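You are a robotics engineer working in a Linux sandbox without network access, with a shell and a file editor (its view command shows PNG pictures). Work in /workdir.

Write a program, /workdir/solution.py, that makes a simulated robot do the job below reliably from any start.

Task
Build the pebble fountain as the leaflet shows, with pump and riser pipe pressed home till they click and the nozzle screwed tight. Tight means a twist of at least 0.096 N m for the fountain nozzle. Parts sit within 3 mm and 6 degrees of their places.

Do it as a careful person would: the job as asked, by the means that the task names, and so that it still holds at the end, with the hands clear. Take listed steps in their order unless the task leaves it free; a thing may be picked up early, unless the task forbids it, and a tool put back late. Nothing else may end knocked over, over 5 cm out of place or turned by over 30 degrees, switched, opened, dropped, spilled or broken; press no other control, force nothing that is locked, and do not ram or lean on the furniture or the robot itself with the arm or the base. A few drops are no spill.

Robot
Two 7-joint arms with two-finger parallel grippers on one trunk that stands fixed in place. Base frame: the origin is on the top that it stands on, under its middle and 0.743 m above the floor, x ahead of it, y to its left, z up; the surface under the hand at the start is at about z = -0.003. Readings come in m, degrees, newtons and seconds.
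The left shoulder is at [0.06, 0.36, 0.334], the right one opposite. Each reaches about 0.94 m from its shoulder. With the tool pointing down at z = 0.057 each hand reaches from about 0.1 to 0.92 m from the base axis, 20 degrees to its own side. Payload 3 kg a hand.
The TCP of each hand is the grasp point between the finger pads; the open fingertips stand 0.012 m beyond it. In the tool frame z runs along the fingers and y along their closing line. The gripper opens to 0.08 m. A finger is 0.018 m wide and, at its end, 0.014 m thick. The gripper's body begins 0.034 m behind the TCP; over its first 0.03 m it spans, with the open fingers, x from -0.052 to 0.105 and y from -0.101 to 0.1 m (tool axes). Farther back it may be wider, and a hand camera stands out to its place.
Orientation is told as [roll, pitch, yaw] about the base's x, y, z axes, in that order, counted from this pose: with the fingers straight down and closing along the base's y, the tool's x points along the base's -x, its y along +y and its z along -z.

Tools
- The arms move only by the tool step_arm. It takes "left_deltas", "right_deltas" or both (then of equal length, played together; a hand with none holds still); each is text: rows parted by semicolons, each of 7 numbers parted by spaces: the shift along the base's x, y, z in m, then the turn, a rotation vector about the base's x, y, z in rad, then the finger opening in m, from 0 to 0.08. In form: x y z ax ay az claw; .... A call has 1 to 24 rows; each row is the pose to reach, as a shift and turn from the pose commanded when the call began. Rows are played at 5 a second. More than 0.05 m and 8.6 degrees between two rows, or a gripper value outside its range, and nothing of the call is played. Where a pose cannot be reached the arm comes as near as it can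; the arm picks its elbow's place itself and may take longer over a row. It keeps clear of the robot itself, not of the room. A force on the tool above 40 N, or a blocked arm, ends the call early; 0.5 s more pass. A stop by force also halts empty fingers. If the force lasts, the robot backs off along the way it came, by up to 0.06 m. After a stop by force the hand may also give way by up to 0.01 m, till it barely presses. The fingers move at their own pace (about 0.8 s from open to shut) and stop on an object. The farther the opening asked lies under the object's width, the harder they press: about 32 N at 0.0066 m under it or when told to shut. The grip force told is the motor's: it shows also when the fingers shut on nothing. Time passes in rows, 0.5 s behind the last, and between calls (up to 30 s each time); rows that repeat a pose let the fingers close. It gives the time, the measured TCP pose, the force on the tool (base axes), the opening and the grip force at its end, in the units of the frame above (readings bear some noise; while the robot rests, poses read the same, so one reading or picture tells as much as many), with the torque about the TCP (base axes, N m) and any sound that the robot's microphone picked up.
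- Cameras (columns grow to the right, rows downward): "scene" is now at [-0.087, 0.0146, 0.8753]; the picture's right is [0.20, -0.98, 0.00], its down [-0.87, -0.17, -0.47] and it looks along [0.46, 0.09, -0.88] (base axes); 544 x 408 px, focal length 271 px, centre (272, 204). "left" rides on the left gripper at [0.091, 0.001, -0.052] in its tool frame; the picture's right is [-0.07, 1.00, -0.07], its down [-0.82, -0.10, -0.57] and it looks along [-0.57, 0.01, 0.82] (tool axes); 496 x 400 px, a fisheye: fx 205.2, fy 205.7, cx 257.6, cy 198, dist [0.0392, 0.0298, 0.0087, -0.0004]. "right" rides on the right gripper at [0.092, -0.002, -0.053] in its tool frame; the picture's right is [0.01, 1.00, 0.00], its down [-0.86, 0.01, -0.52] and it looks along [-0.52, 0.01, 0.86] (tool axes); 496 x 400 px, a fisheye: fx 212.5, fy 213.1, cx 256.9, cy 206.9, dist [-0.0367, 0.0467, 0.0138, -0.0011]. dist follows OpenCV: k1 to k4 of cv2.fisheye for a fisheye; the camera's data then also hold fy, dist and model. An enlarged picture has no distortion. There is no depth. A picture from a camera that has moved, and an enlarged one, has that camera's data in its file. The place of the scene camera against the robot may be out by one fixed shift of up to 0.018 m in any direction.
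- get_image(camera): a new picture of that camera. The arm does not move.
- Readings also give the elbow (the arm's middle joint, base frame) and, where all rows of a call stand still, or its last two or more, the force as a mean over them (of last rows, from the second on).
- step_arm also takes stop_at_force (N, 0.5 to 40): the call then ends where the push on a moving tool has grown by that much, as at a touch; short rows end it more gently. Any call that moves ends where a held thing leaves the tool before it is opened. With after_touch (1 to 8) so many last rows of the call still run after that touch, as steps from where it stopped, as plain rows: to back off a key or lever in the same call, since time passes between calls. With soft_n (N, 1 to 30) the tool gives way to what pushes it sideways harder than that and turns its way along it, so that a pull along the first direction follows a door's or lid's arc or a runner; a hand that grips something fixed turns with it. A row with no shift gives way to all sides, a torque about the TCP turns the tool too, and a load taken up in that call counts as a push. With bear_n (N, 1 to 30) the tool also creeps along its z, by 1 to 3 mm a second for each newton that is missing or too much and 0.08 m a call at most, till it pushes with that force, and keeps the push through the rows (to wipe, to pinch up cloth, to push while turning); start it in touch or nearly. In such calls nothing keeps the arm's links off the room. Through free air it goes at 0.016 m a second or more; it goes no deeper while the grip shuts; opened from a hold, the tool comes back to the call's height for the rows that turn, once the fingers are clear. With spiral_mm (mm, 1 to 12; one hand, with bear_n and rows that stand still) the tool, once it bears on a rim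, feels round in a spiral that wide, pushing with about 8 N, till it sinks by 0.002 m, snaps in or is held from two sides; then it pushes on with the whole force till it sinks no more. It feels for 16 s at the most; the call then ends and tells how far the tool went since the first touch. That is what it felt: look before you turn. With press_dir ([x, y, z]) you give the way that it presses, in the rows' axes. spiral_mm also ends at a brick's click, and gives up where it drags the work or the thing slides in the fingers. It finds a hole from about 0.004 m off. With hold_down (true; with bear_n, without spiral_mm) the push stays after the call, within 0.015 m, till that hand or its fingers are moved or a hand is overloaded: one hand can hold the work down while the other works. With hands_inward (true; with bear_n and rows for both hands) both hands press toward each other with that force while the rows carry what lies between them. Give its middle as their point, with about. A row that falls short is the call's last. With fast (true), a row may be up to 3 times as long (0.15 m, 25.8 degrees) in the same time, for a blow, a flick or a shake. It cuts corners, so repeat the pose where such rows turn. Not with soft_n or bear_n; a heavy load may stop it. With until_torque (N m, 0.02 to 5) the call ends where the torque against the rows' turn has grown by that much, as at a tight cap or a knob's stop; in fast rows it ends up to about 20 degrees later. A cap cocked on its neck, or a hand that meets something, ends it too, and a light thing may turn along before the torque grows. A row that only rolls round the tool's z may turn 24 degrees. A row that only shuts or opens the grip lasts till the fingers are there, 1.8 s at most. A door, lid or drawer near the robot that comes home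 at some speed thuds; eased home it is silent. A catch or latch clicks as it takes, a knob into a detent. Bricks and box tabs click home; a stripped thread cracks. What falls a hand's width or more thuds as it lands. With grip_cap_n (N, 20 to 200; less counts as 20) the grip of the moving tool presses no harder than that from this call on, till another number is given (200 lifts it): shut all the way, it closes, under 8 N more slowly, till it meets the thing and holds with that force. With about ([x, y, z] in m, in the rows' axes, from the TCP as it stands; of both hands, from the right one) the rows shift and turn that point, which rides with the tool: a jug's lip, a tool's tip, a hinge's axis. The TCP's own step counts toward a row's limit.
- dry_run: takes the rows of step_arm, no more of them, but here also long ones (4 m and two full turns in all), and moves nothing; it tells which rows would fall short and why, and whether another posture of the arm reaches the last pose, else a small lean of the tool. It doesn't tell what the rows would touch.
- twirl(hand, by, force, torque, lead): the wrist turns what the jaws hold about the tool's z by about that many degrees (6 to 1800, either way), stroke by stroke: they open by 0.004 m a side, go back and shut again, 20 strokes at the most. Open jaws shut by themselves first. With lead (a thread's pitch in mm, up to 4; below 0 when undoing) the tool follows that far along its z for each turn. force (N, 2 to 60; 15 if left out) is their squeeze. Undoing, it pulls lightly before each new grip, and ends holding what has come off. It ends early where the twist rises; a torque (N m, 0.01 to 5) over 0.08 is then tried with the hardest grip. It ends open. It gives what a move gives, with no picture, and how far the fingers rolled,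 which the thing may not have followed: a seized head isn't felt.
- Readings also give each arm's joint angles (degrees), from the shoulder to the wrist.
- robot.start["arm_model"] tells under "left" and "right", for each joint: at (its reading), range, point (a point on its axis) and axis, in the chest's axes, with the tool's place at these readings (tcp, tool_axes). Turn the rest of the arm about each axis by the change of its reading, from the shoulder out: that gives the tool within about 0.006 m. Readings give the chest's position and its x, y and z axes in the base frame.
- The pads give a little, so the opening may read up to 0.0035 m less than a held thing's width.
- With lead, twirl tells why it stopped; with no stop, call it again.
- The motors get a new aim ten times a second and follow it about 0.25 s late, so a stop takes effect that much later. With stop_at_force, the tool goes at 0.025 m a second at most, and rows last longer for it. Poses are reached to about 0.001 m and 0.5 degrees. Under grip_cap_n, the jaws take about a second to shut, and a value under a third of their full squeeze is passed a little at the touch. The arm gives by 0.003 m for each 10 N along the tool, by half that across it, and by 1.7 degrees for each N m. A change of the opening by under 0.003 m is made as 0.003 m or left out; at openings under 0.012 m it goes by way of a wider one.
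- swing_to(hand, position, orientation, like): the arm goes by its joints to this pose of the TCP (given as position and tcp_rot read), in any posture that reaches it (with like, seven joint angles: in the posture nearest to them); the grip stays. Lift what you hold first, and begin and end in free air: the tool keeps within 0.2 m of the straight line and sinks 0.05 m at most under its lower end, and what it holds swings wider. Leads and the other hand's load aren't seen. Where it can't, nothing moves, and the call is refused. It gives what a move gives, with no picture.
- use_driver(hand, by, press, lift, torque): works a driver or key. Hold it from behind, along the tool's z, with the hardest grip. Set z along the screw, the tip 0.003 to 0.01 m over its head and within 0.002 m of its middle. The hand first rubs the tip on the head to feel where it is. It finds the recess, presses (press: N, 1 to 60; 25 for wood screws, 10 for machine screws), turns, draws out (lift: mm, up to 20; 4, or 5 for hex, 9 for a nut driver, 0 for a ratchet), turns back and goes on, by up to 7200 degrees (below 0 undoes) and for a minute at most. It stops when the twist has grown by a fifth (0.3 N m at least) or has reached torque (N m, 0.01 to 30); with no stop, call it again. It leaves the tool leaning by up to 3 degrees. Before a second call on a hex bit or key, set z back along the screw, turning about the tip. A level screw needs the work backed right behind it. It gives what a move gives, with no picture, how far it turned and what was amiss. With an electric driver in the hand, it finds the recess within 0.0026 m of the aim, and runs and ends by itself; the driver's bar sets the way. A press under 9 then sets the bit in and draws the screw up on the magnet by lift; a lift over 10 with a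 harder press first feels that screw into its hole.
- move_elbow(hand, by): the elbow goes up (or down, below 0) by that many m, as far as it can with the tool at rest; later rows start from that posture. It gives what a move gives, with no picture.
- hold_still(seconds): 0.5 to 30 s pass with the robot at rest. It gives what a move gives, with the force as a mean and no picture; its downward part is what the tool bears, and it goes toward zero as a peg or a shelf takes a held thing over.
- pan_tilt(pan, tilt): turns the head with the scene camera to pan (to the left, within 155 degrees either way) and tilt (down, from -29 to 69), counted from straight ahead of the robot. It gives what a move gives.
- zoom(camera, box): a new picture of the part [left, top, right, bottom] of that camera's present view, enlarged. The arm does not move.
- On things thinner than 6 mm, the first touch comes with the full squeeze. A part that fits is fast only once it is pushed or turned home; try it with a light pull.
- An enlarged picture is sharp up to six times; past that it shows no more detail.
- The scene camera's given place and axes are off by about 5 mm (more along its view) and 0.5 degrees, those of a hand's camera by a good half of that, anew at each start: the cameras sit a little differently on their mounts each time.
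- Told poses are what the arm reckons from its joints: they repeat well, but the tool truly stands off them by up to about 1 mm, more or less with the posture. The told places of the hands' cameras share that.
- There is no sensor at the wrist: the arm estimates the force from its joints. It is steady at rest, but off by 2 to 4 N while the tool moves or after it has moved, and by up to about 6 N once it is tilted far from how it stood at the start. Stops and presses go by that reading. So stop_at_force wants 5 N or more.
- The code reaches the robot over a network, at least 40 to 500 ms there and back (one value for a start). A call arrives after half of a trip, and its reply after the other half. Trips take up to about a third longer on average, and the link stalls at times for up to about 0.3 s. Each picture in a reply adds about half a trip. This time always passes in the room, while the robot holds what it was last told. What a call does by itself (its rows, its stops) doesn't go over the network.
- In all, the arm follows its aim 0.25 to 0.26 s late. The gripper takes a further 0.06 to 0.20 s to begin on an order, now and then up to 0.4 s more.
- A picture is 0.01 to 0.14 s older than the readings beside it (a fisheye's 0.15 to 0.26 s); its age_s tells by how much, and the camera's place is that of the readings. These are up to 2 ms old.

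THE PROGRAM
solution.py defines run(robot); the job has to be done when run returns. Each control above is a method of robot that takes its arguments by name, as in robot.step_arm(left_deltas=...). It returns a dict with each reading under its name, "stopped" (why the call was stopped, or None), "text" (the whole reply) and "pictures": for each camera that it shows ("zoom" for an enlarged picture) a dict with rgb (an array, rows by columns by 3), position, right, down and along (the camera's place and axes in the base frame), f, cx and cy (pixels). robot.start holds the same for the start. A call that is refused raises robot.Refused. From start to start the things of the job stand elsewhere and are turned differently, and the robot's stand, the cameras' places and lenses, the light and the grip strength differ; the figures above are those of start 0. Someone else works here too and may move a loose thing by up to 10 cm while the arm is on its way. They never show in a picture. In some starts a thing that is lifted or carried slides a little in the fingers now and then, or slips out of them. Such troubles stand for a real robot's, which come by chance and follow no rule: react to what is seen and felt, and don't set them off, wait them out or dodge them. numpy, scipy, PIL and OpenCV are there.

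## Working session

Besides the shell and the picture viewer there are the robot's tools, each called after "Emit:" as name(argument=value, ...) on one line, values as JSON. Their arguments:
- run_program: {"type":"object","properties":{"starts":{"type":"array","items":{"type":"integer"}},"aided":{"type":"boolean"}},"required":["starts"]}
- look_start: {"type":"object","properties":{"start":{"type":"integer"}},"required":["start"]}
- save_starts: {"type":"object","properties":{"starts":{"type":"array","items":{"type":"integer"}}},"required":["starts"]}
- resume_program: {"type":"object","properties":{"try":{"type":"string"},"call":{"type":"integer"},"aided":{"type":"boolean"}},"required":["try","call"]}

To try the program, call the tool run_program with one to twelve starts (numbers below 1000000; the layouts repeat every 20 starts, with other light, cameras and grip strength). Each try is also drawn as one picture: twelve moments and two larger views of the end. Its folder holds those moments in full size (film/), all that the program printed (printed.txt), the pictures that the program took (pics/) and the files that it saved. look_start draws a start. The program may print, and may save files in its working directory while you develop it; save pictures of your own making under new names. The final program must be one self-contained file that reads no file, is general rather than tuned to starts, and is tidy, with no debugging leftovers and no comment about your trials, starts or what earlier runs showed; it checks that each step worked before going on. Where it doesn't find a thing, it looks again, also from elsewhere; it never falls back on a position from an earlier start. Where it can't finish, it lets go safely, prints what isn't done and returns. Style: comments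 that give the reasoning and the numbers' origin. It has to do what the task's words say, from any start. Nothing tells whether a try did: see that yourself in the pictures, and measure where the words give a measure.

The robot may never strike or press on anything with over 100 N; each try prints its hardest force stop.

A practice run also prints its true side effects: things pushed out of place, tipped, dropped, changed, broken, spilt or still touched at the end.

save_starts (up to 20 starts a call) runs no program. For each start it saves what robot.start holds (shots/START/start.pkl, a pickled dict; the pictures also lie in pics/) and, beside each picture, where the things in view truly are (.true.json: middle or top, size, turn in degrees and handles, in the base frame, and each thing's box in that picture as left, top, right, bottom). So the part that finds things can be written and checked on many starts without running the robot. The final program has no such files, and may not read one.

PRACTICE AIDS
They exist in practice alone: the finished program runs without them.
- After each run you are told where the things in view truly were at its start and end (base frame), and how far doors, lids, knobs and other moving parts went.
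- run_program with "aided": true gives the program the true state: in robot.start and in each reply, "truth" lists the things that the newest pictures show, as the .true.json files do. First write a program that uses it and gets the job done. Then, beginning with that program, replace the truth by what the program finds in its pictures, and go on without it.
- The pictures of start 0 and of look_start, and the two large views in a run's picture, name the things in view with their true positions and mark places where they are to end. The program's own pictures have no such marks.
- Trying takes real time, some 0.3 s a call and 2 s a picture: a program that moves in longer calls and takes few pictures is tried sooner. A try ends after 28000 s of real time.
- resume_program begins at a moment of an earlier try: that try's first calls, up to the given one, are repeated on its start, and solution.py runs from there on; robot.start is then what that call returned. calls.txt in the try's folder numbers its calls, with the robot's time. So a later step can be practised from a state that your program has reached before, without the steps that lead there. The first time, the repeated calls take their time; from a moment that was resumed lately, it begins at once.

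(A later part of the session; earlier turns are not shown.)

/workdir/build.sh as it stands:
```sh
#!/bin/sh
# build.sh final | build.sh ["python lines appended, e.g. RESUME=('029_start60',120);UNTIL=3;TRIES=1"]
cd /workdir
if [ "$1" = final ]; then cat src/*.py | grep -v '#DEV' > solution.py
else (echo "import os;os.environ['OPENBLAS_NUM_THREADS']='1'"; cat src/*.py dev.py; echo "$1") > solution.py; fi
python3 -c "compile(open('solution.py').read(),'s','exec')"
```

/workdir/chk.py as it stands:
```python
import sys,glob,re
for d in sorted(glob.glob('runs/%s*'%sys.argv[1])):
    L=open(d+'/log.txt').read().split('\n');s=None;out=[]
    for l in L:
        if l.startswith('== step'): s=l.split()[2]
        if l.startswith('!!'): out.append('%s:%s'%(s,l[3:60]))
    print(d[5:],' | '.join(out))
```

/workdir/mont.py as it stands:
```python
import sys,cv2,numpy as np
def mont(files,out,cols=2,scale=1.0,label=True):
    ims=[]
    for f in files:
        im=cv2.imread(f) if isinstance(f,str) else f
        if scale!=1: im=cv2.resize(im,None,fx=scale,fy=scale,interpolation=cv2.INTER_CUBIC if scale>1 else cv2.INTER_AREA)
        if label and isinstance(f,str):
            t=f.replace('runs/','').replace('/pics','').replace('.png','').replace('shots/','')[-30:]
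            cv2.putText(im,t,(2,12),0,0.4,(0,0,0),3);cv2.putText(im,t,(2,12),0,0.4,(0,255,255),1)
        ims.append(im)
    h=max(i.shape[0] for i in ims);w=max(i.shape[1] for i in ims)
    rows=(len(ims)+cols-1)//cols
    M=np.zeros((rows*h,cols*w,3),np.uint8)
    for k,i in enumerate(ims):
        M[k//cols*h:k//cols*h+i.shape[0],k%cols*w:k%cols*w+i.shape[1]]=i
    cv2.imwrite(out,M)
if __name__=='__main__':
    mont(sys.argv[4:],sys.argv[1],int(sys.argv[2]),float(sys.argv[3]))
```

```bash
cd /workdir && sed -n 331,620p src/80_job.py
```

```text
        if under:
            thing = max(under, key=lambda thing: thing.top)
            return thing, PIPE_TIP if thing.kind is PIPE else thing.kind.shape, thing.top
        if seat.kind is CUP:
            return seat, CUP_RING, seat.place[2] + SHALLOW[CUP][0]
        return world.basin, BAYS, seat.place[2] + 0.008

    def measure_seat(self, arm, planner, seat):
        """Where the seat is for this hand: seen past the held part from two sides, in the posture that will fit it."""
        basin, (thing, shape, mouth) = self.world.basin, self.landmark(seat)
        others = [other for other in self.world.built() if other.top > mouth + 0.001]
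        walls = [basin.T @ pose(rotation=basin.scale * np.eye(3)) @ B for B in WALLS]
        above = shifted(nearest_turn(seat, yaw_of(arm.part(arm.tool).T)) @ inverse(arm.held.T),
                        (planner.limits(seat)["clearance"] + 0.015) * UP)
        spot = np.r_[seat.place[:2], mouth]
        views = []
        # The deck fits the basin to half a degree, so it is moved aside till the basin's rim shows as well.
        radii = (0.12, 0.14) if seat.kind is DECK else (0.03, 0.045, 0.06, 0.08, 0.1)
        for offset in np.concatenate([circle(radius, 0, 12) for radius in radii]):
            tool = shifted(above, offset)
            view = arm.view_from(tool)
            view.screens += walls + [B for other in others + [arm.part(tool)] for B in other.boxes()]
            shown = view.shows(spot + circle(0.012 if thing.kind is PIPE else 0.028, 0, 24)).mean()
            if planner.can_sidestep(arm, above, offset):
                views.append((shown - 3 * np.linalg.norm(offset), offset))
        pair = max(combinations(views, 2), default=[(0, 0 * UP)],
                   key=lambda pair: pair[0][0] + pair[1][0] + min(0.6, 10 * np.linalg.norm(pair[0][1] - pair[1][1])))
        pictures, wide = [], []
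        arm.move(above)
        for _, offset in pair:
            arm.move(shifted(above, offset))
            radius = {PIPE: 0.02, BASIN: 0.06}.get(thing.kind, 0.04)
            pictures.append(arm.picture(spot + circle(radius, 0), others + [arm.part(arm.tool)]))
            pictures[-1].screens += walls
            if seat.kind is DECK or offset is pair[-1][1]:
                wide.append(arm.picture(surround(basin, 0.01), self.world.built() + [arm.part(arm.tool)]))
        whole = Fit(BASIN.shape, wide, basin.T, basin.scale, doubt(2, 1, yaw=1), 2)
        record(whole, 'whole')  #DEV
        guesses = [thing.T] + [match_near(shape, thing, picture, 6) for picture in pictures]
        sigma = doubt(across=3, height=1, yaw=2 * (thing.kind is BASIN))
        fit = closest(Fit(shape, pictures, T, thing.scale, sigma, 1.5) for T in guesses)
        record(fit, 'seat')  #DEV
        if fit.support < 0.3 or whole.seen > 0.3 and whole.support < 0.4:
            raise Trouble(f"the seat of the {seat.kind.name} is not where it was")
        correction = fit.T @ inverse(thing.T)
        turned = whole.moved[5] * (seat.kind is DECK)
        return seat.at(correction @ seat.T @ upright([0, 0, 0], turned)), apply(correction, spot)[2]

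    def insert(self, arm, seat):
        """Bring the held part down into its seat, or onto the pipe as far as the hand can follow."""
        kind, planner, opening = seat.kind, self.planner(), arm.width + 2 * PLAY
        limits = planner.limits(seat)
        limits["most_drop"] += 0.004
        arm.visit(planner, easiest((planner.delivery(arm, T @ inverse(arm.held.T), opening, arm.load, **limits)
                                    for T in equivalents(seat)), f"fit the {kind.name} as it is held"))
        for peck in PECKS:
            self.check_hold(arm)
            found, mouth = self.measure_seat(arm, planner, seat)
            yaw = yaw_of(arm.part(arm.tool).T)
            home = nearest_turn(found, yaw) @ inverse(arm.held.T)
            home = shifted(home, turn(UP, yaw_of(home)) @ [*peck, 0] / 1000)
            depth, short = mouth - found.place[2], 0.0
            if kind in SHALLOW:
                # It enters by less than the cameras can tell, so it first feels the mouth's height beside the seat.
                sink, aside = SHALLOW[kind]
                felt = self.feel_down(arm, shifted(home, aside * home[:3, 1]), depth, depth - 0.005)
                depth = np.clip(felt, depth - 0.003, depth + 0.003)
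                short = depth - sink
                arm.rise(0.012)
            elif kind.drop:
                short = planner.lift_needed(nearest_turn(seat, yaw) @ inverse(arm.held.T), opening)
            left = self.feel_down(arm, home, depth, short - 0.0015 * (not kind.drop))
            print(f"  in {kind.name}: left {1000 * left:.1f} short {1000 * short:.1f} depth {1000 * depth:.1f} off {1000 * (found.place - seat.place)} {wrap(yaw_of(found.T) - yaw_of(seat.T)):.2f} err {1000 * (arm.tool - home)[:2, 3]} {np.degrees(rotvec(arm.tool[:3, :3] @ home[:3, :3].T))}", file=LOG)  #DEV
            if left < short + min(0.004, 0.55 * (depth - short)):
                return
            arm.rise(max(0, limits["clearance"] - left) + 0.02)
        raise Trouble(f"the {kind.name} does not go into its seat")

    def press_home(self, arm, seat, clicks_before):
        """Push until it clicks, which takes up to 25 N.

        That is about all the pads can hold. So on a part that has refused before, they end by bearing on its shoulder.
        """
        for k, force in enumerate((18, 30, 33) + (33, 33) * (seat.kind in self.refused)):
            if self.rig.clicks > clicks_before:
                break
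            if k == 3:
                self.let_go(arm)
                arm.rise(seat.solids()[-1][:, 2].min() + 0.004 - tips_height(arm.tool))
                arm.jaws(0)
                arm.held = seat.at(inverse(arm.tool) @ seat.T)
            arm.push(force)
        if self.rig.clicks == clicks_before:
            self.refused.add(seat.kind)
            raise Trouble(f"the {seat.kind.name} did not click")

    def fetch(self, seat, parts):
        """Get one of the parts into a hand that can fit it; returns that arm."""
        for _ in range(12):
            if parts and parts[0].kind is LYING_PIPE and parts[0].quality < CLOSE_UP:
                self.size_up(parts[0])
            move = self.plan(seat, parts)
            if not move:
                self.make_room(seat, parts)
                continue
            arm, part, planner, grip = move.take.arm, move.part, self.planner(leave_out=move.part), move.take.tool
            parts, expected = [part], copy(part)
            if part.quality < CLOSE_UP or not np.allclose(arm.tool[:2], grip[:2], atol=[0.15] * 3 + [0.025]):
                arm.opening = WIDEST
                arm.visit(self.planner(), move.take)
                self.check_neighbours(arm)
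                arm.move(shifted(grip, max(HOVER, planner.lift_needed(grip, WIDEST) + 0.02) * UP))
                self.examine(arm, part)
            # A plan holds if it was made after a close look, which this one bears out.
            if expected.quality == CLOSE_UP and np.allclose(part.T, expected.T, atol=[0.05] * 3 + [0.005]):
                grip = part.T @ inverse(expected.T) @ grip
                if move.dragged:
                    self.drag(arm, part, grip, move.goal.place - expected.place)
                    continue
                self.take(arm, part, grip)
                if part.kind is not move.goal.kind:  # it is to stand with that end up which is toward the wrist
                    arm.held = min(ends_of(arm.held), key=lambda held: held.T[2, 2] - 0.2 * held.T[0, 2])
                if move.goal is seat:
                    return arm
                self.lay_down(arm, equivalents(move.goal))
                parts = self.world.loose[-1:]
        raise Trouble(f"no hand gets a good hold of the {seat.kind.name}")

    def fill(self, seat):
        """Put in the part of one step."""
        arm = self.fetch(seat, [part for part in self.world.loose if part.kind.whole is seat.kind])
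        clicks = self.rig.clicks
        self.insert(arm, seat)
        if seat.kind in (PUMP, PIPE):
            self.press_home(arm, seat, clicks)
        elif seat.kind is FILTER:
            arm.push(20)  # it rubs in its frame, so it would stay at the height where the fingers leave it
            if arm.part(arm.tool).place[2] > seat.place[2] + 0.003:
                raise Trouble("the filter does not go down in its frame")
        self.let_go(arm)
        self.world.done += 1
        arm.rise(0.05)

    # ---- finishing a step

    def tighten(self, seat):
        """Screw the nozzle down from above until the twist is reached."""
        planner, pipe = self.planner(), self.world.fitted(PIPE)
        nozzle = seat.at(upright([*seat.place[:2], pipe.top - SHALLOW[NOZZLE][0]]))
        station = easiest((planner.station(arm, grip_on(nozzle, yaw, 0), 0.03) for arm in self.arms for yaw in YAWS),
                          "turn the nozzle")
        arm = station.arm
        arm.opening = opening_for(nozzle, station.tool)
        arm.visit(planner, station)
        picture = arm.picture(surround(nozzle, 0.015))
        guesses = [match_near(NOZZLE.shape, thing, picture, 6) for thing in (nozzle, seat)]
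        fit = best_fit(NOZZLE, [picture], guesses, nozzle.scale, doubt(3, 1), 2)
        record(fit, 'tighten')  #DEV
        if fit.support < 0.3:
            self.world.take_back()
            raise Trouble("the nozzle did not stay on the pipe")
        grip = shifted(station.tool, fit.T[:3, 3] - nozzle.place)
        self.feel_down(arm, grip, 0.003, 0)
        for torque in TIGHT:
            stopped = self.rig.do("twirl", hand=arm.hand, by=720, force=20, torque=torque, lead=NOZZLE_PITCH)
            if stopped:
                break
        arm.opening, sunk = arm.width, -arm.above(station.tool)
        arm.rise(0.04)
        if "torque asked" not in str(stopped) or sunk < 0.003:
            raise Trouble(f"the nozzle is not tight: {stopped}")

    def measure_turn(self, seat):
        """How far a part on the pipe is turned from its seat, seen from straight above together with the basin."""
        basin = self.world.basin
        for arm in self.arms_over(self.planner(), seat.place, 0.3):
            picture = arm.picture(surround(basin, 0.01), [self.world.fitted(PIPE)])
            base = Fit(BASIN.shape, [picture], basin.T, basin.scale, doubt(2, 2, yaw=1), 3).T
            seat = seat.at(base @ inverse(basin.T) @ seat.T)
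            if seat.kind is not DECK:
                picture = arm.picture(surround(seat, 0.02), [self.world.fitted(PIPE)])
            guesses = [match_near(seat.kind.shape, seat.at(shifted(seat.T, up * UP)), picture, 2, turned)
                       for up, turned in ((0, 0), (0, 40), (0.01, 4))]
            fit = closest(Fit(seat.kind.shape, [picture], T, seat.scale, doubt(2, 3, yaw=3), 2) for T in guesses)
            record(fit, 'lie'); print(f"  in lie {1000 * (fit.T - seat.T)[:3, 3]} {wrap(yaw_of(fit.T) - yaw_of(seat.T), 360):.2f}", file=LOG)  #DEV
            if fit.support > 0.3:
                return wrap(yaw_of(fit.T) - yaw_of(seat.T))
        raise Trouble(f"the {seat.kind.name} is not to be seen on the pipe")

    def touch(self, seat, askew, end):
        """Rest the shut fingers on one end of a part on the pipe; returns the arm, and how much too high the end is."""
        planner = self.planner()
        length, _, height = seat.kind.solids[0].max(0) * seat.scale / 1000
        spot = apply(seat.T @ upright([0, 0, 0], askew), [0.72 * end * length, 0, height])
        station = easiest(planner.touches(spot, circle(0.005, 0, 6)), f"touch the {seat.kind.name}")
        station.arm.opening = 0
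        station.arm.visit(planner, station)
        return station.arm, self.feel_down(station.arm, station.tool, 0.01, -0.005)

    def drag_round(self, arm, centre, angles):
        """Lead the resting fingers round the pipe, through some angles, at half a degree a row."""
        resting = inverse(pose(centre)) @ shifted(arm.tool, -BEARING * UP)
        legs = [np.linspace(a, b, 2 + int(2 * abs(b - a))) for a, b in zip([0] + angles, angles)]
        arm.follow([upright(centre, angle) @ resting for angle in np.concatenate(legs)])

    def true_up(self, seat):
        """Turn a pebble back if it has swung round on its way down the pipe."""
        for end in (1, -1, 1, -1):
            askew = self.measure_turn(seat)
            if abs(askew) < 3:
                return
            arm, _ = self.touch(seat, askew, end)
            self.drag_round(arm, seat.place, [-askew - np.sign(askew)])  # the arm gives by about a degree's worth
            arm.rise(0.04)
        raise Trouble(f"the {seat.kind.name} does not point the right way")

    def settle(self, deck):
        """The deck mostly lands on the basin's rim, 10 mm too high. Turned to and fro, it drops in."""
        ends_down = 0
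        for end in (1, -1) * 4:
            askew = 0 if ends_down else self.measure_turn(deck)
            arm, high = self.touch(deck, askew, end)
            print(f"  in settle {1000 * high:.1f}", file=LOG)  #DEV
            ends_down = ends_down + 1 if high < 0.004 else 0
            if not ends_down:
                self.drag_round(arm, deck.place, [angle - askew for angle in (3, -3, 0)])
            arm.rise(0.04)
            if ends_down == 2:
                return
        raise Trouble("the deck does not sink into the basin")

    def finish(self, seat):
        if seat.kind is NOZZLE:
            self.tighten(seat)
        elif seat.kind is DECK:
            self.settle(seat)
        elif seat.kind.period == 360:
            self.true_up(seat)

    # ---- all of it

    def free_hands(self):
        for arm in self.arms:
            if arm.held:
                self.world.fallen.add(arm.held.kind.whole)
                self.lay_down(arm)

    def build(self):
        """Go through the steps. After any trouble, look over the whole table again."""
        world, surveyed, tries = self.world, False, 0
        while world.checked < len(STEPS) and tries < TRIES:
            try:
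                if not surveyed:
                    self.free_hands()
                    self.survey()
                    surveyed = True
                seat = world.seated(STEPS[world.checked])
                if world.done == world.checked:
                    self.fill(seat)
                self.finish(seat)
                world.checked, world.hemmed_in, tries = world.done, [], 0
            except SETBACKS as trouble:
                print(trouble)
                print('!!', trouble if isinstance(trouble, Trouble) else 'CRASH ' + traceback.format_exc()[-600:], file=LOG)  #DEV
                surveyed, tries = False, tries + 1

    def stand_clear(self):
        """Empty the hands and park them. A part for which no room is found is eased down on what lies beneath."""
        for attempt, arm in product(range(3), self.arms):
            try:
                if arm.held and attempt:
                    height = arm.part(arm.tool).place[2] - self.world.table
                    arm.glide(shifted(arm.tool, -height * UP), 0.003, stop_at_force=TOUCH)
                    self.let_go(arm)
                self.free_hands()
                arm.park(self.planner())
            except SETBACKS as trouble:
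                print(trouble)


def run(robot):
    job = Job(robot)
    job.build()
    if job.world.basin:
        job.stand_clear()
    undone = [step[0].name for step in STEPS[job.world.checked:]]
    print("Not done: " + ", ".join(undone) if undone else "The fountain is built.")
```

Emit:
run_program(starts=[123,130])

```text
start 123: the program ran to its end; ended at 507 s after 240 calls; force stops 0; side effects: none; picture: runs/054_start123/film.png
truly, at the start (base frame, m): fountain basin middle [0.393, -0.2, 0.028], turned -86.0 degrees; filter cartridge middle [0.157, 0.071, 0.013], turned -146.0 degrees; filter cartridge middle [0.213, 0.057, 0.013], turned 145.0 degrees; fountain deck middle [0.174, 0.204, 0.007], turned 13.0 degrees; candle cup middle [0.365, -0.537, 0.003], turned 70.0 degrees; tea light middle [0.518, -0.231, 0.005], turned -16.0 degrees; candle cup middle [0.296, -0.428, 0.003], turned -164.0 degrees; tea light middle [0.401, -0.364, 0.005], turned 141.0 degrees; grey pebble middle [0.515, -0.359, 0.006], turned -175.0 degrees; spacer ring middle [0.495, -0.072, 0.003], turned -129.0 degrees; red pebble middle [0.443, -0.511, 0.006], turned 117.0 degrees; spacer ring middle [0.581, 0.185, 0.003], turned -125.0 degrees; white pebble middle [0.259, -0.529, 0.005], turned -125.0 degrees; spacer ring middle [0.356, 0.037, 0.003], turned -64.0 degrees; black pebble middle [0.516, -0.666, 0.005], turned -163.0 degrees; spacer ring middle [0.549, -0.014, 0.003], turned 2.0 degrees
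truly, at the end (base frame, m): fountain basin middle [0.392, -0.199, 0.028], turned -86.0 degrees; filter cartridge middle [0.157, 0.071, 0.013], turned -146.0 degrees; filter cartridge middle [0.213, 0.057, 0.013], turned 145.0 degrees; fountain deck middle [0.174, 0.204, 0.007], turned 13.0 degrees; candle cup middle [0.365, -0.537, 0.003], turned 70.0 degrees; tea light middle [0.518, -0.231, 0.005], turned -16.0 degrees; candle cup middle [0.296, -0.428, 0.003], turned -164.0 degrees; tea light middle [0.401, -0.364, 0.005], turned 141.0 degrees; grey pebble middle [0.515, -0.359, 0.006], turned -175.0 degrees; spacer ring middle [0.495, -0.072, 0.003], turned -129.0 degrees; red pebble middle [0.443, -0.511, 0.006], turned 117.0 degrees; white pebble middle [0.259, -0.529, 0.005], turned -125.0 degrees; spacer ring middle [0.356, 0.037, 0.003], turned -64.0 degrees; black pebble middle [0.516, -0.666, 0.005], turned -163.0 degrees; spacer ring middle [0.549, -0.014, 0.003], turned 2.0 degrees; yellow pebble middle [0.126, -0.173, 0.005], turned 127.0 degrees
the pump slipped out of the fingers
dev drop pipe at [ 0.4  -0.12  0.25]
steps 2 calls 240 real 399 cpu 108 MB 516

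start 130: the program ran to its end; ended at 361 s after 197 calls; force stops 0; side effects: none; picture: runs/054_start130/film.png
truly, at the start (base frame, m): fountain basin middle [0.336, 0.132, 0.03], turned -81.0 degrees; filter cartridge middle [0.123, 0.173, 0.016], turned 19.0 degrees; filter cartridge middle [0.16, 0.128, 0.016], turned -107.0 degrees; fountain deck middle [0.225, 0.415, 0.009], turned 100.0 degrees; candle cup middle [0.215, 0.013, 0.006], turned 102.0 degrees; tea light middle [0.367, -0.055, 0.007], turned -116.0 degrees; candle cup middle [0.202, -0.366, 0.006], turned -124.0 degrees; tea light middle [0.42, -0.127, 0.007], turned -107.0 degrees; grey pebble middle [0.279, -0.126, 0.008], turned -67.0 degrees; spacer ring middle [0.522, 0.305, 0.005], turned -61.0 degrees; red pebble middle [0.521, -0.16, 0.008], turned 25.0 degrees; spacer ring middle [0.538, 0.466, 0.005], turned -64.0 degrees; white pebble middle [0.502, 0.106, 0.008], turned 152.0 degrees; spacer ring middle [0.526, 0.248, 0.005], turned -88.0 degrees; black pebble middle [0.369, -0.221, 0.008], turned 16.0 degrees; spacer ring middle [0.47, 0.268, 0.005], turned 87.0 degrees
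truly, at the end (base frame, m): fountain basin middle [0.336, 0.132, 0.03], turned -81.0 degrees; filter cartridge middle [0.123, 0.173, 0.016], turned 19.0 degrees; filter cartridge middle [0.16, 0.128, 0.016], turned -107.0 degrees; fountain deck middle [0.225, 0.415, 0.009], turned 100.0 degrees; candle cup middle [0.215, 0.013, 0.006], turned 102.0 degrees; tea light middle [0.367, -0.055, 0.007], turned -116.0 degrees; candle cup middle [0.202, -0.366, 0.006], turned -124.0 degrees; tea light middle [0.42, -0.127, 0.007], turned -107.0 degrees; grey pebble middle [0.279, -0.126, 0.008], turned -67.0 degrees; spacer ring middle [0.522, 0.305, 0.005], turned -61.0 degrees; red pebble middle [0.521, -0.16, 0.008], turned 25.0 degrees; spacer ring middle [0.538, 0.466, 0.005], turned -64.0 degrees; white pebble middle [0.502, 0.106, 0.008], turned 152.0 degrees; spacer ring middle [0.526, 0.248, 0.005], turned -88.0 degrees; black pebble middle [0.369, -0.221, 0.008], turned 16.0 degrees; spacer ring middle [0.47, 0.268, 0.005], turned 87.0 degrees
dev drop pipe at [0.34 0.2  0.26]
steps 2 calls 197 real 301 cpu 69 MB 452
```

```bash
cd /workdir && ./build.sh && python3 chk.py 054
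```

```text
054_start123 0:the pump slipped out of the fingers | 1:dev drop pipe at [ 0.4  -0.12  0.25]
054_start130 1:dev drop pipe at [0.34 0.2  0.26]
```

Emit:
run_program(starts=[144,145,171,139,140,141])

```text
start 144: the program ran to its end; ended at 2043 s after 1213 calls; force stops 0; side effects: none; picture: runs/055_start144/film.png
truly, at the start (base frame, m): fountain basin middle [0.227, 0.113, 0.025], turned 5.0 degrees; filter cartridge middle [0.021, 0.199, 0.01], turned 131.0 degrees; filter cartridge middle [0.093, -0.111, 0.01], turned 179.0 degrees; fountain deck middle [0.21, 0.339, 0.004], turned -77.0 degrees; candle cup middle [0.46, -0.204, 0.0], turned -47.0 degrees; tea light middle [0.25, -0.037, 0.002], turned -12.0 degrees; candle cup middle [0.41, -0.281, 0.0], turned 4.0 degrees; tea light middle [0.43, 0.034, 0.002], turned -91.0 degrees; grey pebble middle [0.297, -0.156, 0.003], turned -87.0 degrees; spacer ring middle [0.317, 0.509, 0.0], turned 162.0 degrees; red pebble middle [0.45, -0.113, 0.003], turned 151.0 degrees; spacer ring middle [0.344, 0.434, 0.009], turned -46.0 degrees; white pebble middle [0.307, -0.273, 0.002], turned -51.0 degrees; spacer ring middle [0.459, 0.278, 0.0], turned -49.0 degrees; black pebble middle [0.122, -0.237, 0.002], turned 14.0 degrees; spacer ring middle [0.513, 0.427, 0.0], turned -62.0 degrees
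truly, at the end (base frame, m): fountain basin middle [0.227, 0.113, 0.025], turned 5.0 degrees; fountain deck middle [0.228, 0.113, 0.056], turned 5.0 degrees; candle cup middle [0.139, 0.106, 0.056], turned 121.0 degrees; tea light middle [0.14, 0.106, 0.062], turned 71.0 degrees; candle cup middle [0.316, 0.121, 0.056], turned 39.0 degrees; tea light middle [0.316, 0.121, 0.062], turned -162.0 degrees; grey pebble middle [0.227, 0.112, 0.074], turned -175.0 degrees; spacer ring middle [0.227, 0.113, 0.174], turned 168.0 degrees; red pebble middle [0.226, 0.112, 0.103], turned -150.0 degrees; spacer ring middle [0.227, 0.113, 0.118], turned -71.0 degrees; white pebble middle [0.228, 0.114, 0.132], turned 165.0 degrees; black pebble middle [0.229, 0.113, 0.16], turned -160.0 degrees; yellow pebble middle [0.228, 0.112, 0.187], turned 175.0 degrees; fountain nozzle middle [0.227, 0.113, 0.209], turned 21.0 degrees; centre column middle [0.428, 0.542, 0.071], turned 93.0 degrees
the fingers did not close on the filter
the ring slipped out of the fingers
no ring can be reached
no ring can be reached
the tea light has shifted in the fingers
The fountain is built.
steps 19 calls 1213 real 1726 cpu 247 MB 567

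start 145: the program ran to its end; ended at 1554 s after 874 calls; force stops 0; side effects: none; picture: runs/055_start145/film.png
truly, at the start (base frame, m): fountain basin middle [0.384, 0.085, 0.021], turned -107.0 degrees; filter cartridge middle [0.139, 0.061, 0.007], turned -85.0 degrees; filter cartridge middle [0.12, -0.19, 0.007], turned 1.0 degrees; fountain deck middle [0.255, 0.391, 0.001], turned 174.0 degrees; candle cup middle [0.242, -0.352, -0.003], turned -154.0 degrees; tea light middle [0.536, 0.119, -0.001], turned -148.0 degrees; candle cup middle [0.16, -0.264, -0.003], turned 88.0 degrees; tea light middle [0.533, 0.009, -0.001], turned 153.0 degrees; grey pebble middle [0.364, -0.153, 0.0], turned 33.0 degrees; spacer ring middle [0.546, 0.524, -0.003], turned 134.0 degrees; red pebble middle [0.375, -0.267, 0.0], turned -174.0 degrees; spacer ring middle [0.531, 0.241, -0.003], turned -157.0 degrees; white pebble middle [0.195, -0.127, -0.001], turned -156.0 degrees; spacer ring middle [0.591, 0.202, -0.003], turned -141.0 degrees; black pebble middle [0.012, -0.107, -0.001], turned -34.0 degrees; spacer ring middle [0.527, 0.182, -0.003], turned -91.0 degrees
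truly, at the end (base frame, m): fountain basin middle [0.384, 0.085, 0.021], turned -107.0 degrees; filter cartridge middle [0.395, 0.12, 0.017], turned 73.0 degrees; filter cartridge middle [0.373, 0.05, 0.017], turned 74.0 degrees; fountain deck middle [0.383, 0.085, 0.051], turned 73.0 degrees; candle cup middle [0.408, 0.166, 0.052], turned -36.0 degrees; tea light middle [0.408, 0.167, 0.057], turned -135.0 degrees; candle cup middle [0.358, 0.003, 0.052], turned -33.0 degrees; tea light middle [0.358, 0.003, 0.057], turned 106.0 degrees; grey pebble middle [0.384, 0.084, 0.069], turned -107.0 degrees; red pebble middle [0.383, 0.083, 0.097], turned -82.0 degrees; spacer ring middle [0.384, 0.085, 0.083], turned 158.0 degrees; white pebble middle [0.383, 0.085, 0.124], turned -127.0 degrees; black pebble middle [0.384, 0.086, 0.152], turned -92.0 degrees; spacer ring middle [0.384, 0.085, 0.111], turned -108.0 degrees; yellow pebble middle [0.384, 0.086, 0.178], turned -117.0 degrees; fountain pump middle [0.384, 0.085, 0.019], turned -107.0 degrees
the fingers did not close on the pump
The fountain is built.
steps 19 calls 874 real 1324 cpu 121 MB 445

start 171: the program ran to its end; ended at 1893 s after 1017 calls; force stops 0; side effects: none; picture: runs/055_start171/film.png
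truly, at the start (base frame, m): fountain basin middle [0.314, 0.058, 0.024], turned -92.0 degrees; filter cartridge middle [0.45, -0.109, 0.009], turned 92.0 degrees; filter cartridge middle [0.187, -0.029, 0.009], turned -93.0 degrees; fountain deck middle [0.281, 0.336, 0.002], turned -89.0 degrees; candle cup middle [0.172, -0.26, -0.001], turned 153.0 degrees; tea light middle [0.461, 0.192, 0.0], turned -29.0 degrees; candle cup middle [0.474, -0.259, -0.001], turned 142.0 degrees; tea light middle [0.442, -0.339, 0.0], turned 160.0 degrees; grey pebble middle [0.328, -0.257, 0.001], turned -84.0 degrees; spacer ring middle [0.571, 0.408, -0.002], turned -141.0 degrees; red pebble middle [0.199, -0.145, 0.001], turned -92.0 degrees; spacer ring middle [0.517, 0.153, -0.002], turned -147.0 degrees; white pebble middle [0.362, -0.161, 0.001], turned -92.0 degrees; black pebble middle [0.226, -0.428, 0.001], turned 147.0 degrees; spacer ring middle [0.638, 0.145, -0.002], turned -122.0 degrees; yellow pebble middle [0.08, -0.186, 0.0], turned -105.0 degrees
truly, at the end (base frame, m): fountain basin middle [0.314, 0.058, 0.024], turned -92.0 degrees; filter cartridge middle [0.316, 0.096, 0.019], turned 88.0 degrees; filter cartridge middle [0.313, 0.02, 0.019], turned 88.0 degrees; fountain deck middle [0.314, 0.058, 0.055], turned -92.0 degrees; candle cup middle [0.172, -0.26, -0.001], turned 153.0 degrees; tea light middle [0.461, 0.192, 0.0], turned -29.0 degrees; candle cup middle [0.474, -0.259, -0.001], turned 142.0 degrees; tea light middle [0.442, -0.339, 0.0], turned 160.0 degrees; grey pebble middle [0.315, 0.058, 0.074], turned -93.0 degrees; red pebble middle [0.315, 0.057, 0.103], turned -67.0 degrees; white pebble middle [0.313, 0.058, 0.132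], turned -112.0 degrees; black pebble middle [0.313, 0.059, 0.16], turned -77.0 degrees; yellow pebble middle [-0.028, -0.118, 0.012], turned -94.0 degrees; fountain pump middle [0.314, 0.058, 0.022], turned -92.0 degrees; fountain nozzle middle [0.458, 0.038, 0.004], turned 109.0 degrees
the filter slipped out of the fingers
the left arm finds no clear way
the right arm finds no clear way
the yellow pebble slipped out of the fingers
the yellow pebble is not where it seemed to be
the yellow pebble is not where it seemed to be
no yellow pebble is to be seen
the yellow pebble is not where it seemed to be
no yellow pebble is to be seen
no yellow pebble can be reached
the yellow pebble is not where it seemed to be
Not done: yellow pebble, nozzle, cup, cup, tea light, tea light
steps 13 calls 1017 real 1494 cpu 338 MB 558

start 139: the program ran to its end; ended at 1468 s after 851 calls; force stops 0; side effects: none; picture: runs/055_start139/film.png
truly, at the start (base frame, m): fountain basin middle [0.402, 0.095, 0.028], turned -98.0 degrees; filter cartridge middle [0.217, 0.186, 0.014], turned -50.0 degrees; filter cartridge middle [0.159, 0.235, 0.014], turned -30.0 degrees; fountain deck middle [0.366, 0.378, 0.007], turned -112.0 degrees; candle cup middle [0.134, -0.001, 0.004], turned -96.0 degrees; tea light middle [0.616, 0.051, 0.005], turned -136.0 degrees; candle cup middle [0.466, -0.37, 0.004], turned 46.0 degrees; tea light middle [0.34, -0.288, 0.005], turned 70.0 degrees; grey pebble middle [0.265, -0.121, 0.006], turned -113.0 degrees; spacer ring middle [0.679, 0.298, 0.003], turned 88.0 degrees; red pebble middle [0.385, -0.399, 0.006], turned -102.0 degrees; spacer ring middle [0.671, 0.341, 0.003], turned -69.0 degrees; white pebble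 middle [0.46, -0.178, 0.006], turned -42.0 degrees; spacer ring middle [0.712, 0.123, 0.003], turned 6.0 degrees; black pebble middle [0.355, -0.092, 0.006], turned -86.0 degrees; spacer ring middle [0.545, 0.383, 0.013], turned 167.0 degrees
truly, at the end (base frame, m): fountain basin middle [0.402, 0.095, 0.028], turned -98.0 degrees; fountain deck middle [0.402, 0.095, 0.059], turned -98.0 degrees; candle cup middle [0.415, 0.183, 0.06], turned -14.0 degrees; tea light middle [0.391, 0.007, 0.065], turned 81.0 degrees; candle cup middle [0.39, 0.006, 0.06], turned 158.0 degrees; tea light middle [0.415, 0.183, 0.065], turned 168.0 degrees; grey pebble middle [0.402, 0.094, 0.078], turned -97.0 degrees; red pebble middle [0.403, 0.094, 0.107], turned -73.0 degrees; white pebble middle [0.402, 0.095, 0.135], turned -118.0 degrees; spacer ring middle [0.402, 0.095, 0.177], turned 104.0 degrees; black pebble middle [0.401, 0.096, 0.163], turned -83.0 degrees; yellow pebble middle [0.402, 0.096, 0.191], turned -108.0 degrees; fountain nozzle middle [0.402, 0.095, 0.212], turned -104.0 degrees
The fountain is built.
steps 19 calls 851 real 1262 cpu 89 MB 379

start 140: the program ran to its end; ended at 1358 s after 813 calls; force stops 0; side effects: none; picture: runs/055_start140/film.png
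truly, at the start (base frame, m): fountain basin middle [0.407, 0.142, 0.028], turned -100.0 degrees; filter cartridge middle [0.433, 0.315, 0.014], turned -65.0 degrees; filter cartridge middle [0.247, 0.255, 0.014], turned 7.0 degrees; fountain deck middle [0.295, 0.474, 0.007], turned -22.0 degrees; candle cup middle [0.118, -0.174, 0.004], turned -132.0 degrees; tea light middle [0.478, -0.278, 0.005], turned -15.0 degrees; candle cup middle [0.297, -0.242, 0.004], turned 72.0 degrees; tea light middle [0.246, 0.032, 0.005], turned 12.0 degrees; grey pebble middle [0.361, -0.14, 0.006], turned 149.0 degrees; spacer ring middle [0.495, 0.598, 0.003], turned -51.0 degrees; red pebble middle [0.183, -0.261, 0.006], turned -8.0 degrees; spacer ring middle [0.652, 0.47, 0.003], turned 73.0 degrees; white pebble middle [0.506, -0.077, 0.006], turned 171.0 degrees; spacer ring middle [0.679, 0.259, 0.003], turned 88.0 degrees; black pebble middle [0.519, 0.063, 0.006], turned -14.0 degrees; yellow pebble middle [0.379, -0.317, 0.005], turned 85.0 degrees
truly, at the end (base frame, m): fountain basin middle [0.407, 0.142, 0.028], turned -100.0 degrees; fountain deck middle [0.407, 0.142, 0.059], turned -100.0 degrees; candle cup middle [0.391, 0.055, 0.06], turned 97.0 degrees; tea light middle [0.391, 0.054, 0.065], turned 80.0 degrees; candle cup middle [0.422, 0.23, 0.06], turned 76.0 degrees; tea light middle [0.422, 0.229, 0.065], turned 137.0 degrees; grey pebble middle [0.407, 0.141, 0.078], turned -100.0 degrees; red pebble middle [0.407, 0.141, 0.107], turned -75.0 degrees; white pebble middle [0.406, 0.142, 0.135], turned -120.0 degrees; spacer ring middle [0.407, 0.142, 0.121], turned 138.0 degrees; black pebble middle [0.406, 0.143, 0.163], turned -85.0 degrees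; spacer ring middle [0.407, 0.142, 0.149], turned -170.0 degrees; yellow pebble middle [0.407, 0.143, 0.191], turned -110.0 degrees; fountain nozzle middle [0.407, 0.142, 0.212], turned 97.0 degrees
the fingers did not close on the filter
The fountain is built.
steps 19 calls 813 real 1222 cpu 110 MB 439

start 141: the program ran to its end; ended at 1474 s after 821 calls; force stops 0; side effects: none; picture: runs/055_start141/film.png
truly, at the start (base frame, m): fountain basin middle [0.375, 0.143, 0.03], turned -98.0 degrees; filter cartridge middle [0.501, 0.022, 0.015], turned 147.0 degrees; filter cartridge middle [0.202, 0.015, 0.015], turned -48.0 degrees; fountain deck middle [0.208, 0.479, 0.008], turned -91.0 degrees; candle cup middle [0.361, -0.188, 0.005], turned -77.0 degrees; tea light middle [0.22, -0.067, 0.006], turned 49.0 degrees; candle cup middle [0.423, -0.064, 0.005], turned -138.0 degrees; tea light middle [0.511, -0.138, 0.006], turned -137.0 degrees; grey pebble middle [0.354, -0.277, 0.007], turned -178.0 degrees; red pebble middle [0.124, -0.058, 0.007], turned -17.0 degrees; spacer ring middle [0.555, 0.246, 0.004], turned -122.0 degrees; white pebble middle [0.459, -0.196, 0.007], turned -156.0 degrees; black pebble middle [0.062, -0.222, 0.007], turned 93.0 degrees; spacer ring middle [0.402, 0.487, 0.014], turned 64.0 degrees; yellow pebble middle [0.486, 0.089, 0.006], turned 80.0 degrees; fountain pump middle [0.233, 0.107, 0.018], turned -151.0 degrees
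truly, at the end (base frame, m): fountain basin middle [0.374, 0.143, 0.03], turned -98.0 degrees; fountain deck middle [0.375, 0.143, 0.062], turned -98.0 degrees; candle cup middle [0.361, 0.053, 0.062], turned 169.0 degrees; tea light middle [0.388, 0.233, 0.068], turned 161.0 degrees; candle cup middle [0.387, 0.233, 0.062], turned 34.0 degrees; tea light middle [0.361, 0.053, 0.068], turned -88.0 degrees; grey pebble middle [0.375, 0.142, 0.081], turned -98.0 degrees; spacer ring middle [0.374, 0.143, 0.154], turned -164.0 degrees; red pebble middle [0.375, 0.142, 0.111], turned -73.0 degrees; white pebble middle [0.374, 0.144, 0.14], turned -118.0 degrees; black pebble middle [0.374, 0.144, 0.169], turned -84.0 degrees; yellow pebble middle [0.374, 0.144, 0.197], turned -108.0 degrees; fountain nozzle middle [0.374, 0.143, 0.219], turned -6.0 degrees
The fountain is built.
steps 19 calls 821 real 1304 cpu 85 MB 391
```

```bash
cd /workdir && grep -n '== step 13\|!!' runs/055_start171/log.txt | head -30; cat lg.sh; cat fm.py; cat lib.py
```

```text
162:!! the filter slipped out of the fingers
631:!! the left arm finds no clear way
645:!! the right arm finds no clear way
712:== step 13 yellow pebble call 762 cpu 225 loose 6
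727:!! the yellow pebble slipped out of the fingers
740:== step 13 yellow pebble call 806 cpu 239 loose 6
746:!! the yellow pebble is not where it seemed to be
759:== step 13 yellow pebble call 840 cpu 255 loose 6
767:!! the yellow pebble is not where it seemed to be
782:== step 13 yellow pebble call 878 cpu 270 loose 5
784:!! no yellow pebble is to be seen
796:== step 13 yellow pebble call 906 cpu 286 loose 6
804:!! the yellow pebble is not where it seemed to be
818:== step 13 yellow pebble call 943 cpu 302 loose 5
820:!! no yellow pebble is to be seen
832:== step 13 yellow pebble call 971 cpu 317 loose 6
834:!! no yellow pebble can be reached
850:== step 13 yellow pebble call 1007 cpu 337 loose 6
858:!! the yellow pebble is not where it seemed to be
#!/bin/sh
# lg.sh RUN_START(e.g. 033*61) [from-step [to-step]] : compact log
f=$(ls -d /workdir/runs/$1)/log.txt
awk -v a=${2:-0} -v b=${3:-99} '/^== step/{s=$3} s>=a && s<=b' $f | grep -E "^  fit|==|  in |STOP|REFUSED|heard|rolled|push|^!!" | grep -v "_hold " | sed -e 's/stopped in row//; s/(.* hand): the force on the tool changed.*//; s/ seen [0-9.]*//; s/ clo [0-9.]*//; s/^  fit [0-9]*_\([0-9a-z_]*\) [a-z ]* sup/\1/; s/  */ /g' | awk '{k=$1; sub(/^[0-9]*_/,"",k); if(!(k=="measure_seat" && k==p)) print; p=k}' | cut -c1-${W:-140}
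import sys,glob,cv2
from mont import mont
fs=sum((sorted(glob.glob(f'/workdir/runs/{a.split("/")[0]}*/f{a.split("/")[1]}*.jpg')) for a in sys.argv[1:]),[])
mont([cv2.imread(f) for f in fs],'/workdir/tmp/a.png',min(6,len(fs)),1);print(len(fs))
import glob,pickle,time,sys
for f in sorted(glob.glob('src/*.py')): exec(compile(open(f).read(),f,'exec'))
from mont import mont
def tilt_of(T): return np.degrees(np.arccos(np.clip(T[2, 2], -1, 1)))
np.set_printoptions(suppress=True,precision=2,linewidth=200)
SURV=sorted(glob.glob('runs/02[78]_start*/survey.pkl'))
STARTS=[int(f[14:16]) for f in SURV]
def surv(s): return pickle.load(open([f for f in SURV if f'start{s}/' in f][0],'rb'))
def survpics(S):
    K={h:Kinematics(S['start'],h) for h in HANDS};out=[]
    for cam,key,d,L in S['pics']:
        sc=cubes(POST_BALLS[:-1])
        for h in HANDS:
            T,u,f=arm_balls(K[h],L[h+'_joint angles'])
            sc+=cubes(np.r_[u[0],f[0],stand_balls(K[h].shoulder)])+[T[0]@B for B in PALM+fingers(.08)]
        p=Picture(d,None,np.eye(4),sc,key!='zoom');p.camera=cam;out.append(p)
    return out
def drawon(pic,things,gamma=.7,label=True):
    im=(255*(pic.rgb[:,:,::-1]/255.)**gamma).astype(np.uint8)
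    for t in things:
        P,_=model_edges(t.kind.shape if hasattr(t,'kind') else t.shape,t.T,t.scale,pic)
        U=pic.project(P)[pic.shows(P)]
        for u in U: cv2.circle(im,tuple((u*16).round().astype(int)),14,(255,0,255),-1,cv2.LINE_AA,4)
        if len(U) and label and hasattr(t,'kind'): cv2.putText(im,'%s %.2f'%(t.kind.name[:3],t.quality),tuple(U.max(0).astype(int)),0,.4,(0,255,255),1)
    return im
NAMES={'fountain basin':BASIN,'filter cartridge':FILTER,'candle cup':CUP,'white pebble':WHITE,'grey pebble':GREY,'fountain deck':DECK,'black pebble':BLACK,'red pebble':RED,'tea light':LIGHT,'spacer ring':RING,'fountain pump':PUMP,'yellow pebble':YELLOW}
def markall(P,W):
    I=[i for i,p in enumerate(P) if p.whole]
    for a,b in zip(I,I[1:]+[len(P)]): W.mark_ground('x',P[a:b],True)
    return P
def trueworld(s):
    S=surv(s);P=survpics(S);tr=S['truth'][0]
    markall(P,World())
    W=World();W.basin=Thing(BASIN,upright([*tr['centre'][:2],tr['foot_top_z'][0]],tr['yaw']),tr['size'][0]/.251)
    W.basin.T=upright(W.basin.place,-90+wrap(yaw_of(W.basin.T)+90,180));W.line_up_scene(P[:9])
    for p in P: p.remount(W.mounts[p.camera]);p.screens+=W.basin.boxes()
    return S,P,W
exec(open('learn.py').read())

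KINDS={k.name:k for k in {s[0] for s in STEPS}}
class FakeArm:
    def __init__(s,start,h):
        s.hand=h;s.kinematics=Kinematics(start,h);s.stand=stand_balls(s.kinematics.shoulder);s.failures=[];s.trail=[];s.q=PARKED
        o=Kinematics(start,HANDS[h=='left']);T,u,f=arm_balls(o,PARKED)
        s.neighbour=np.r_[stand_balls(o.shoulder),u[0],f[0],hand_balls(T,NO_LOAD)[0]]
def loadworld(s):
    D=pickle.load(open(f'tmp/w{s}.pkl','rb'));W=World();W.basin=Thing(BASIN,D['basin'],D['scale']);W.board=Thing(BOARD,D['board'],W.scale);W.clutter=D['clutter'];W.bare=D.get('bare')
    W.loose=[Thing(KINDS[n],T,W.scale,q) for n,T,q in D['loose']]
    W.leaflets=[Thing(LEAFLET,*l) for l in D.get('leaflets',[])]
    return W,[FakeArm(D['start'],h) for h in HANDS]
def mapimg(pl):
    h=np.clip((pl.heights-pl.world.table)/.35,0,1)**.5
    return cv2.applyColorMap(np.uint8(255*h),cv2.COLORMAP_TURBO)[::-1,::-1][50:620,100:1000]

def loadfit(f):
    D=pickle.load(open(f,'rb'));P=[]
    for d in D['pics']:
        p=Picture.__new__(Picture);p.__dict__.update(d);p.rgb=cv2.imdecode(p.rgb,1);p.remount(p.mount);P.append(p)
    return D,P

KINDS.update({k.name:k for k in (BASIN,BOARD,LEAFLET)});KINDS.update({k.name+str(i):v for k in list(KINDS.values()) for i,v in enumerate(k.sides)})
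def unplain(d): return d and Thing(KINDS[d[0]],*d[1:])
def loadstate(pat):
    "pat like 040*71/t716"
    D=pickle.load(open(glob.glob(f'runs/{pat}.pkl')[0],'rb'));W=World();W.__dict__.update(D['world'])
    for k,v in D['one'].items(): setattr(W,k,unplain(v))
    for k,v in D['many'].items(): setattr(W,k,[unplain(x) for x in v])
    A=[FakeArm(D['start'],h) for h in HANDS]
    for a,d in zip(A,D['arms']): a.tool,a.opening,a.q,a.held=*d[:3],unplain(d[3])
    return W,A
import json,os
def loadpics(run,lo,hi,W):
    "survey pictures of a run, from its pics folder"
    D=pickle.load(open(glob.glob(f'runs/{run}/s*.pkl')[0],'rb'));st=D['start'];A=[FakeArm(st,h) for h in HANDS];out=[];br={}
    for h in HANDS:
        tool=pose(st[h+'_position'],Rotation.from_euler('xyz',st[h+'_tcp_rot'],degrees=True).as_matrix()@FINGERS_DOWN);br[h]=Picture(st['pictures'][h],tool@SIGHT).bracket
    for f in sorted(glob.glob(f'runs/{run}/pics/*.png'),key=lambda f:int(os.path.basename(f).split('_')[0])):
        n,key=os.path.basename(f)[:-4].split('_')
        if key!='zoom': cam=key
        if not lo<=int(n)<=hi: continue
        d=json.load(open(f[:-3]+'json'));d['rgb']=cv2.imread(f)[:,:,::-1];car=None if cam=='scene' else Picture(d).T@inverse(br[cam])
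        sc=cubes(POST_BALLS[:-1])
        for a in A:
            T,u,fo=arm_balls(a.kinematics,PARKED);sc+=cubes(a.stand)
            sc+=[car@inverse(SIGHT)@B for B in PALM+fingers(.08)] if a.hand==cam else cubes(np.r_[u[0],fo[0]])+[T[0]@B for B in PALM+fingers(.08)]
        p=Picture(d,car,W.mounts[cam],sc,key!='zoom');p.n=n
        out.append(p)
    return markall(out,W)
def restock(run,dump,k=-1):
    "replay survey number k of a run, in the state of a dump"
    W,A=loadstate(run+'/'+dump);D=pickle.load(open(glob.glob(f'runs/{run}/{dump}.pkl')[0],'rb'));W.fallen={KINDS[n] for n in D['fallen']}
    fs=sorted((int(os.path.basename(f).split('_')[0]),f) for f in glob.glob(f'runs/{run}/pics/*.png'))
    ns=[n for n,f in fs if 'scene' in f][2:]
    def pics(n):
        P=loadpics(run,n,n+30,W);i=9
        while i+1<len(P) and P[i].whole and not P[i+1].whole and P[i].eye[2]>.42 and P[i].dist is not None: i+=2
        return P[:i]
    W.first_parts=loadstate(run+"/s%d"%min(int(os.path.basename(f)[1:-4]) for f in glob.glob(f"runs/{run}/s*.pkl")))[0].loose;W.first_pictures=pics(ns[0]);P=pics(ns[k]);W.mistaken=[];t=time.time();W.take_stock(P);print('stock %.0fs'%(time.time()-t),len(P),'pics')
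    return W,A,P
def moves(W,A,seat,parts):
    "plan all moves of a step; returns text, part"
    J=Job.__new__(Job);J.world,J.arms,J.calibrated=W,A,True;out=''
    for _ in range(6):
        m=J.plan(seat,parts) or W.fallen.add(seat.kind) or J.plan(seat,parts)
        if not m:
            for o in sorted(W.loose,key=lambda t:np.linalg.norm(t.place-parts[0].place))[1:4]:
                if J.plan(W.seated(next(s for s in STEPS if s[0] is o.kind.whole)),[o]): break
            else: return out+'XX',parts[0]
            W.loose.remove(o);out+='(-%s)>'%o.kind.name;p=parts[0];continue
        out+=('' if m.goal is seat else 'D' if m.dragged else 'L' if m.goal.kind.tipped else 'S')+m.take.arm.hand[0]+'%.0f'%(180-tilt_of(m.take.tool))+':%.0f'%m.cost;p=m.part;parts=[p]
        if m.goal is seat: return out,p
        p.kind,p.T=m.goal.kind,m.goal.T;out+='>'
    return out+'XXloop',p
def surveys(run):
    W,A=loadstate(run+"/s%d"%min(int(os.path.basename(f)[1:-4]) for f in glob.glob(f"runs/{run}/s*.pkl")))
    ns=[n for n,f in sorted((int(os.path.basename(f).split('_')[0]),f) for f in glob.glob(f'runs/{run}/pics/*.png')) if 'scene' in f][2:]
    def pics(k):
        P=loadpics(run,ns[k],ns[k]+30,W);i=9
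        while i+1<len(P) and P[i].whole and not P[i+1].whole and P[i].eye[2]>.42 and P[i].dist is not None: i+=2
        return P[:i]
    return W,pics,len(ns)
def crop(p,t,size=200,things=None):
    u=p.project(t.place);r=int(pixels_per_mm(p,t.place)*230)
    return cv2.resize(cv2.getRectSubPix(drawon(p,things or [t],label=False),(r,r),tuple(u)),(size,size))
```

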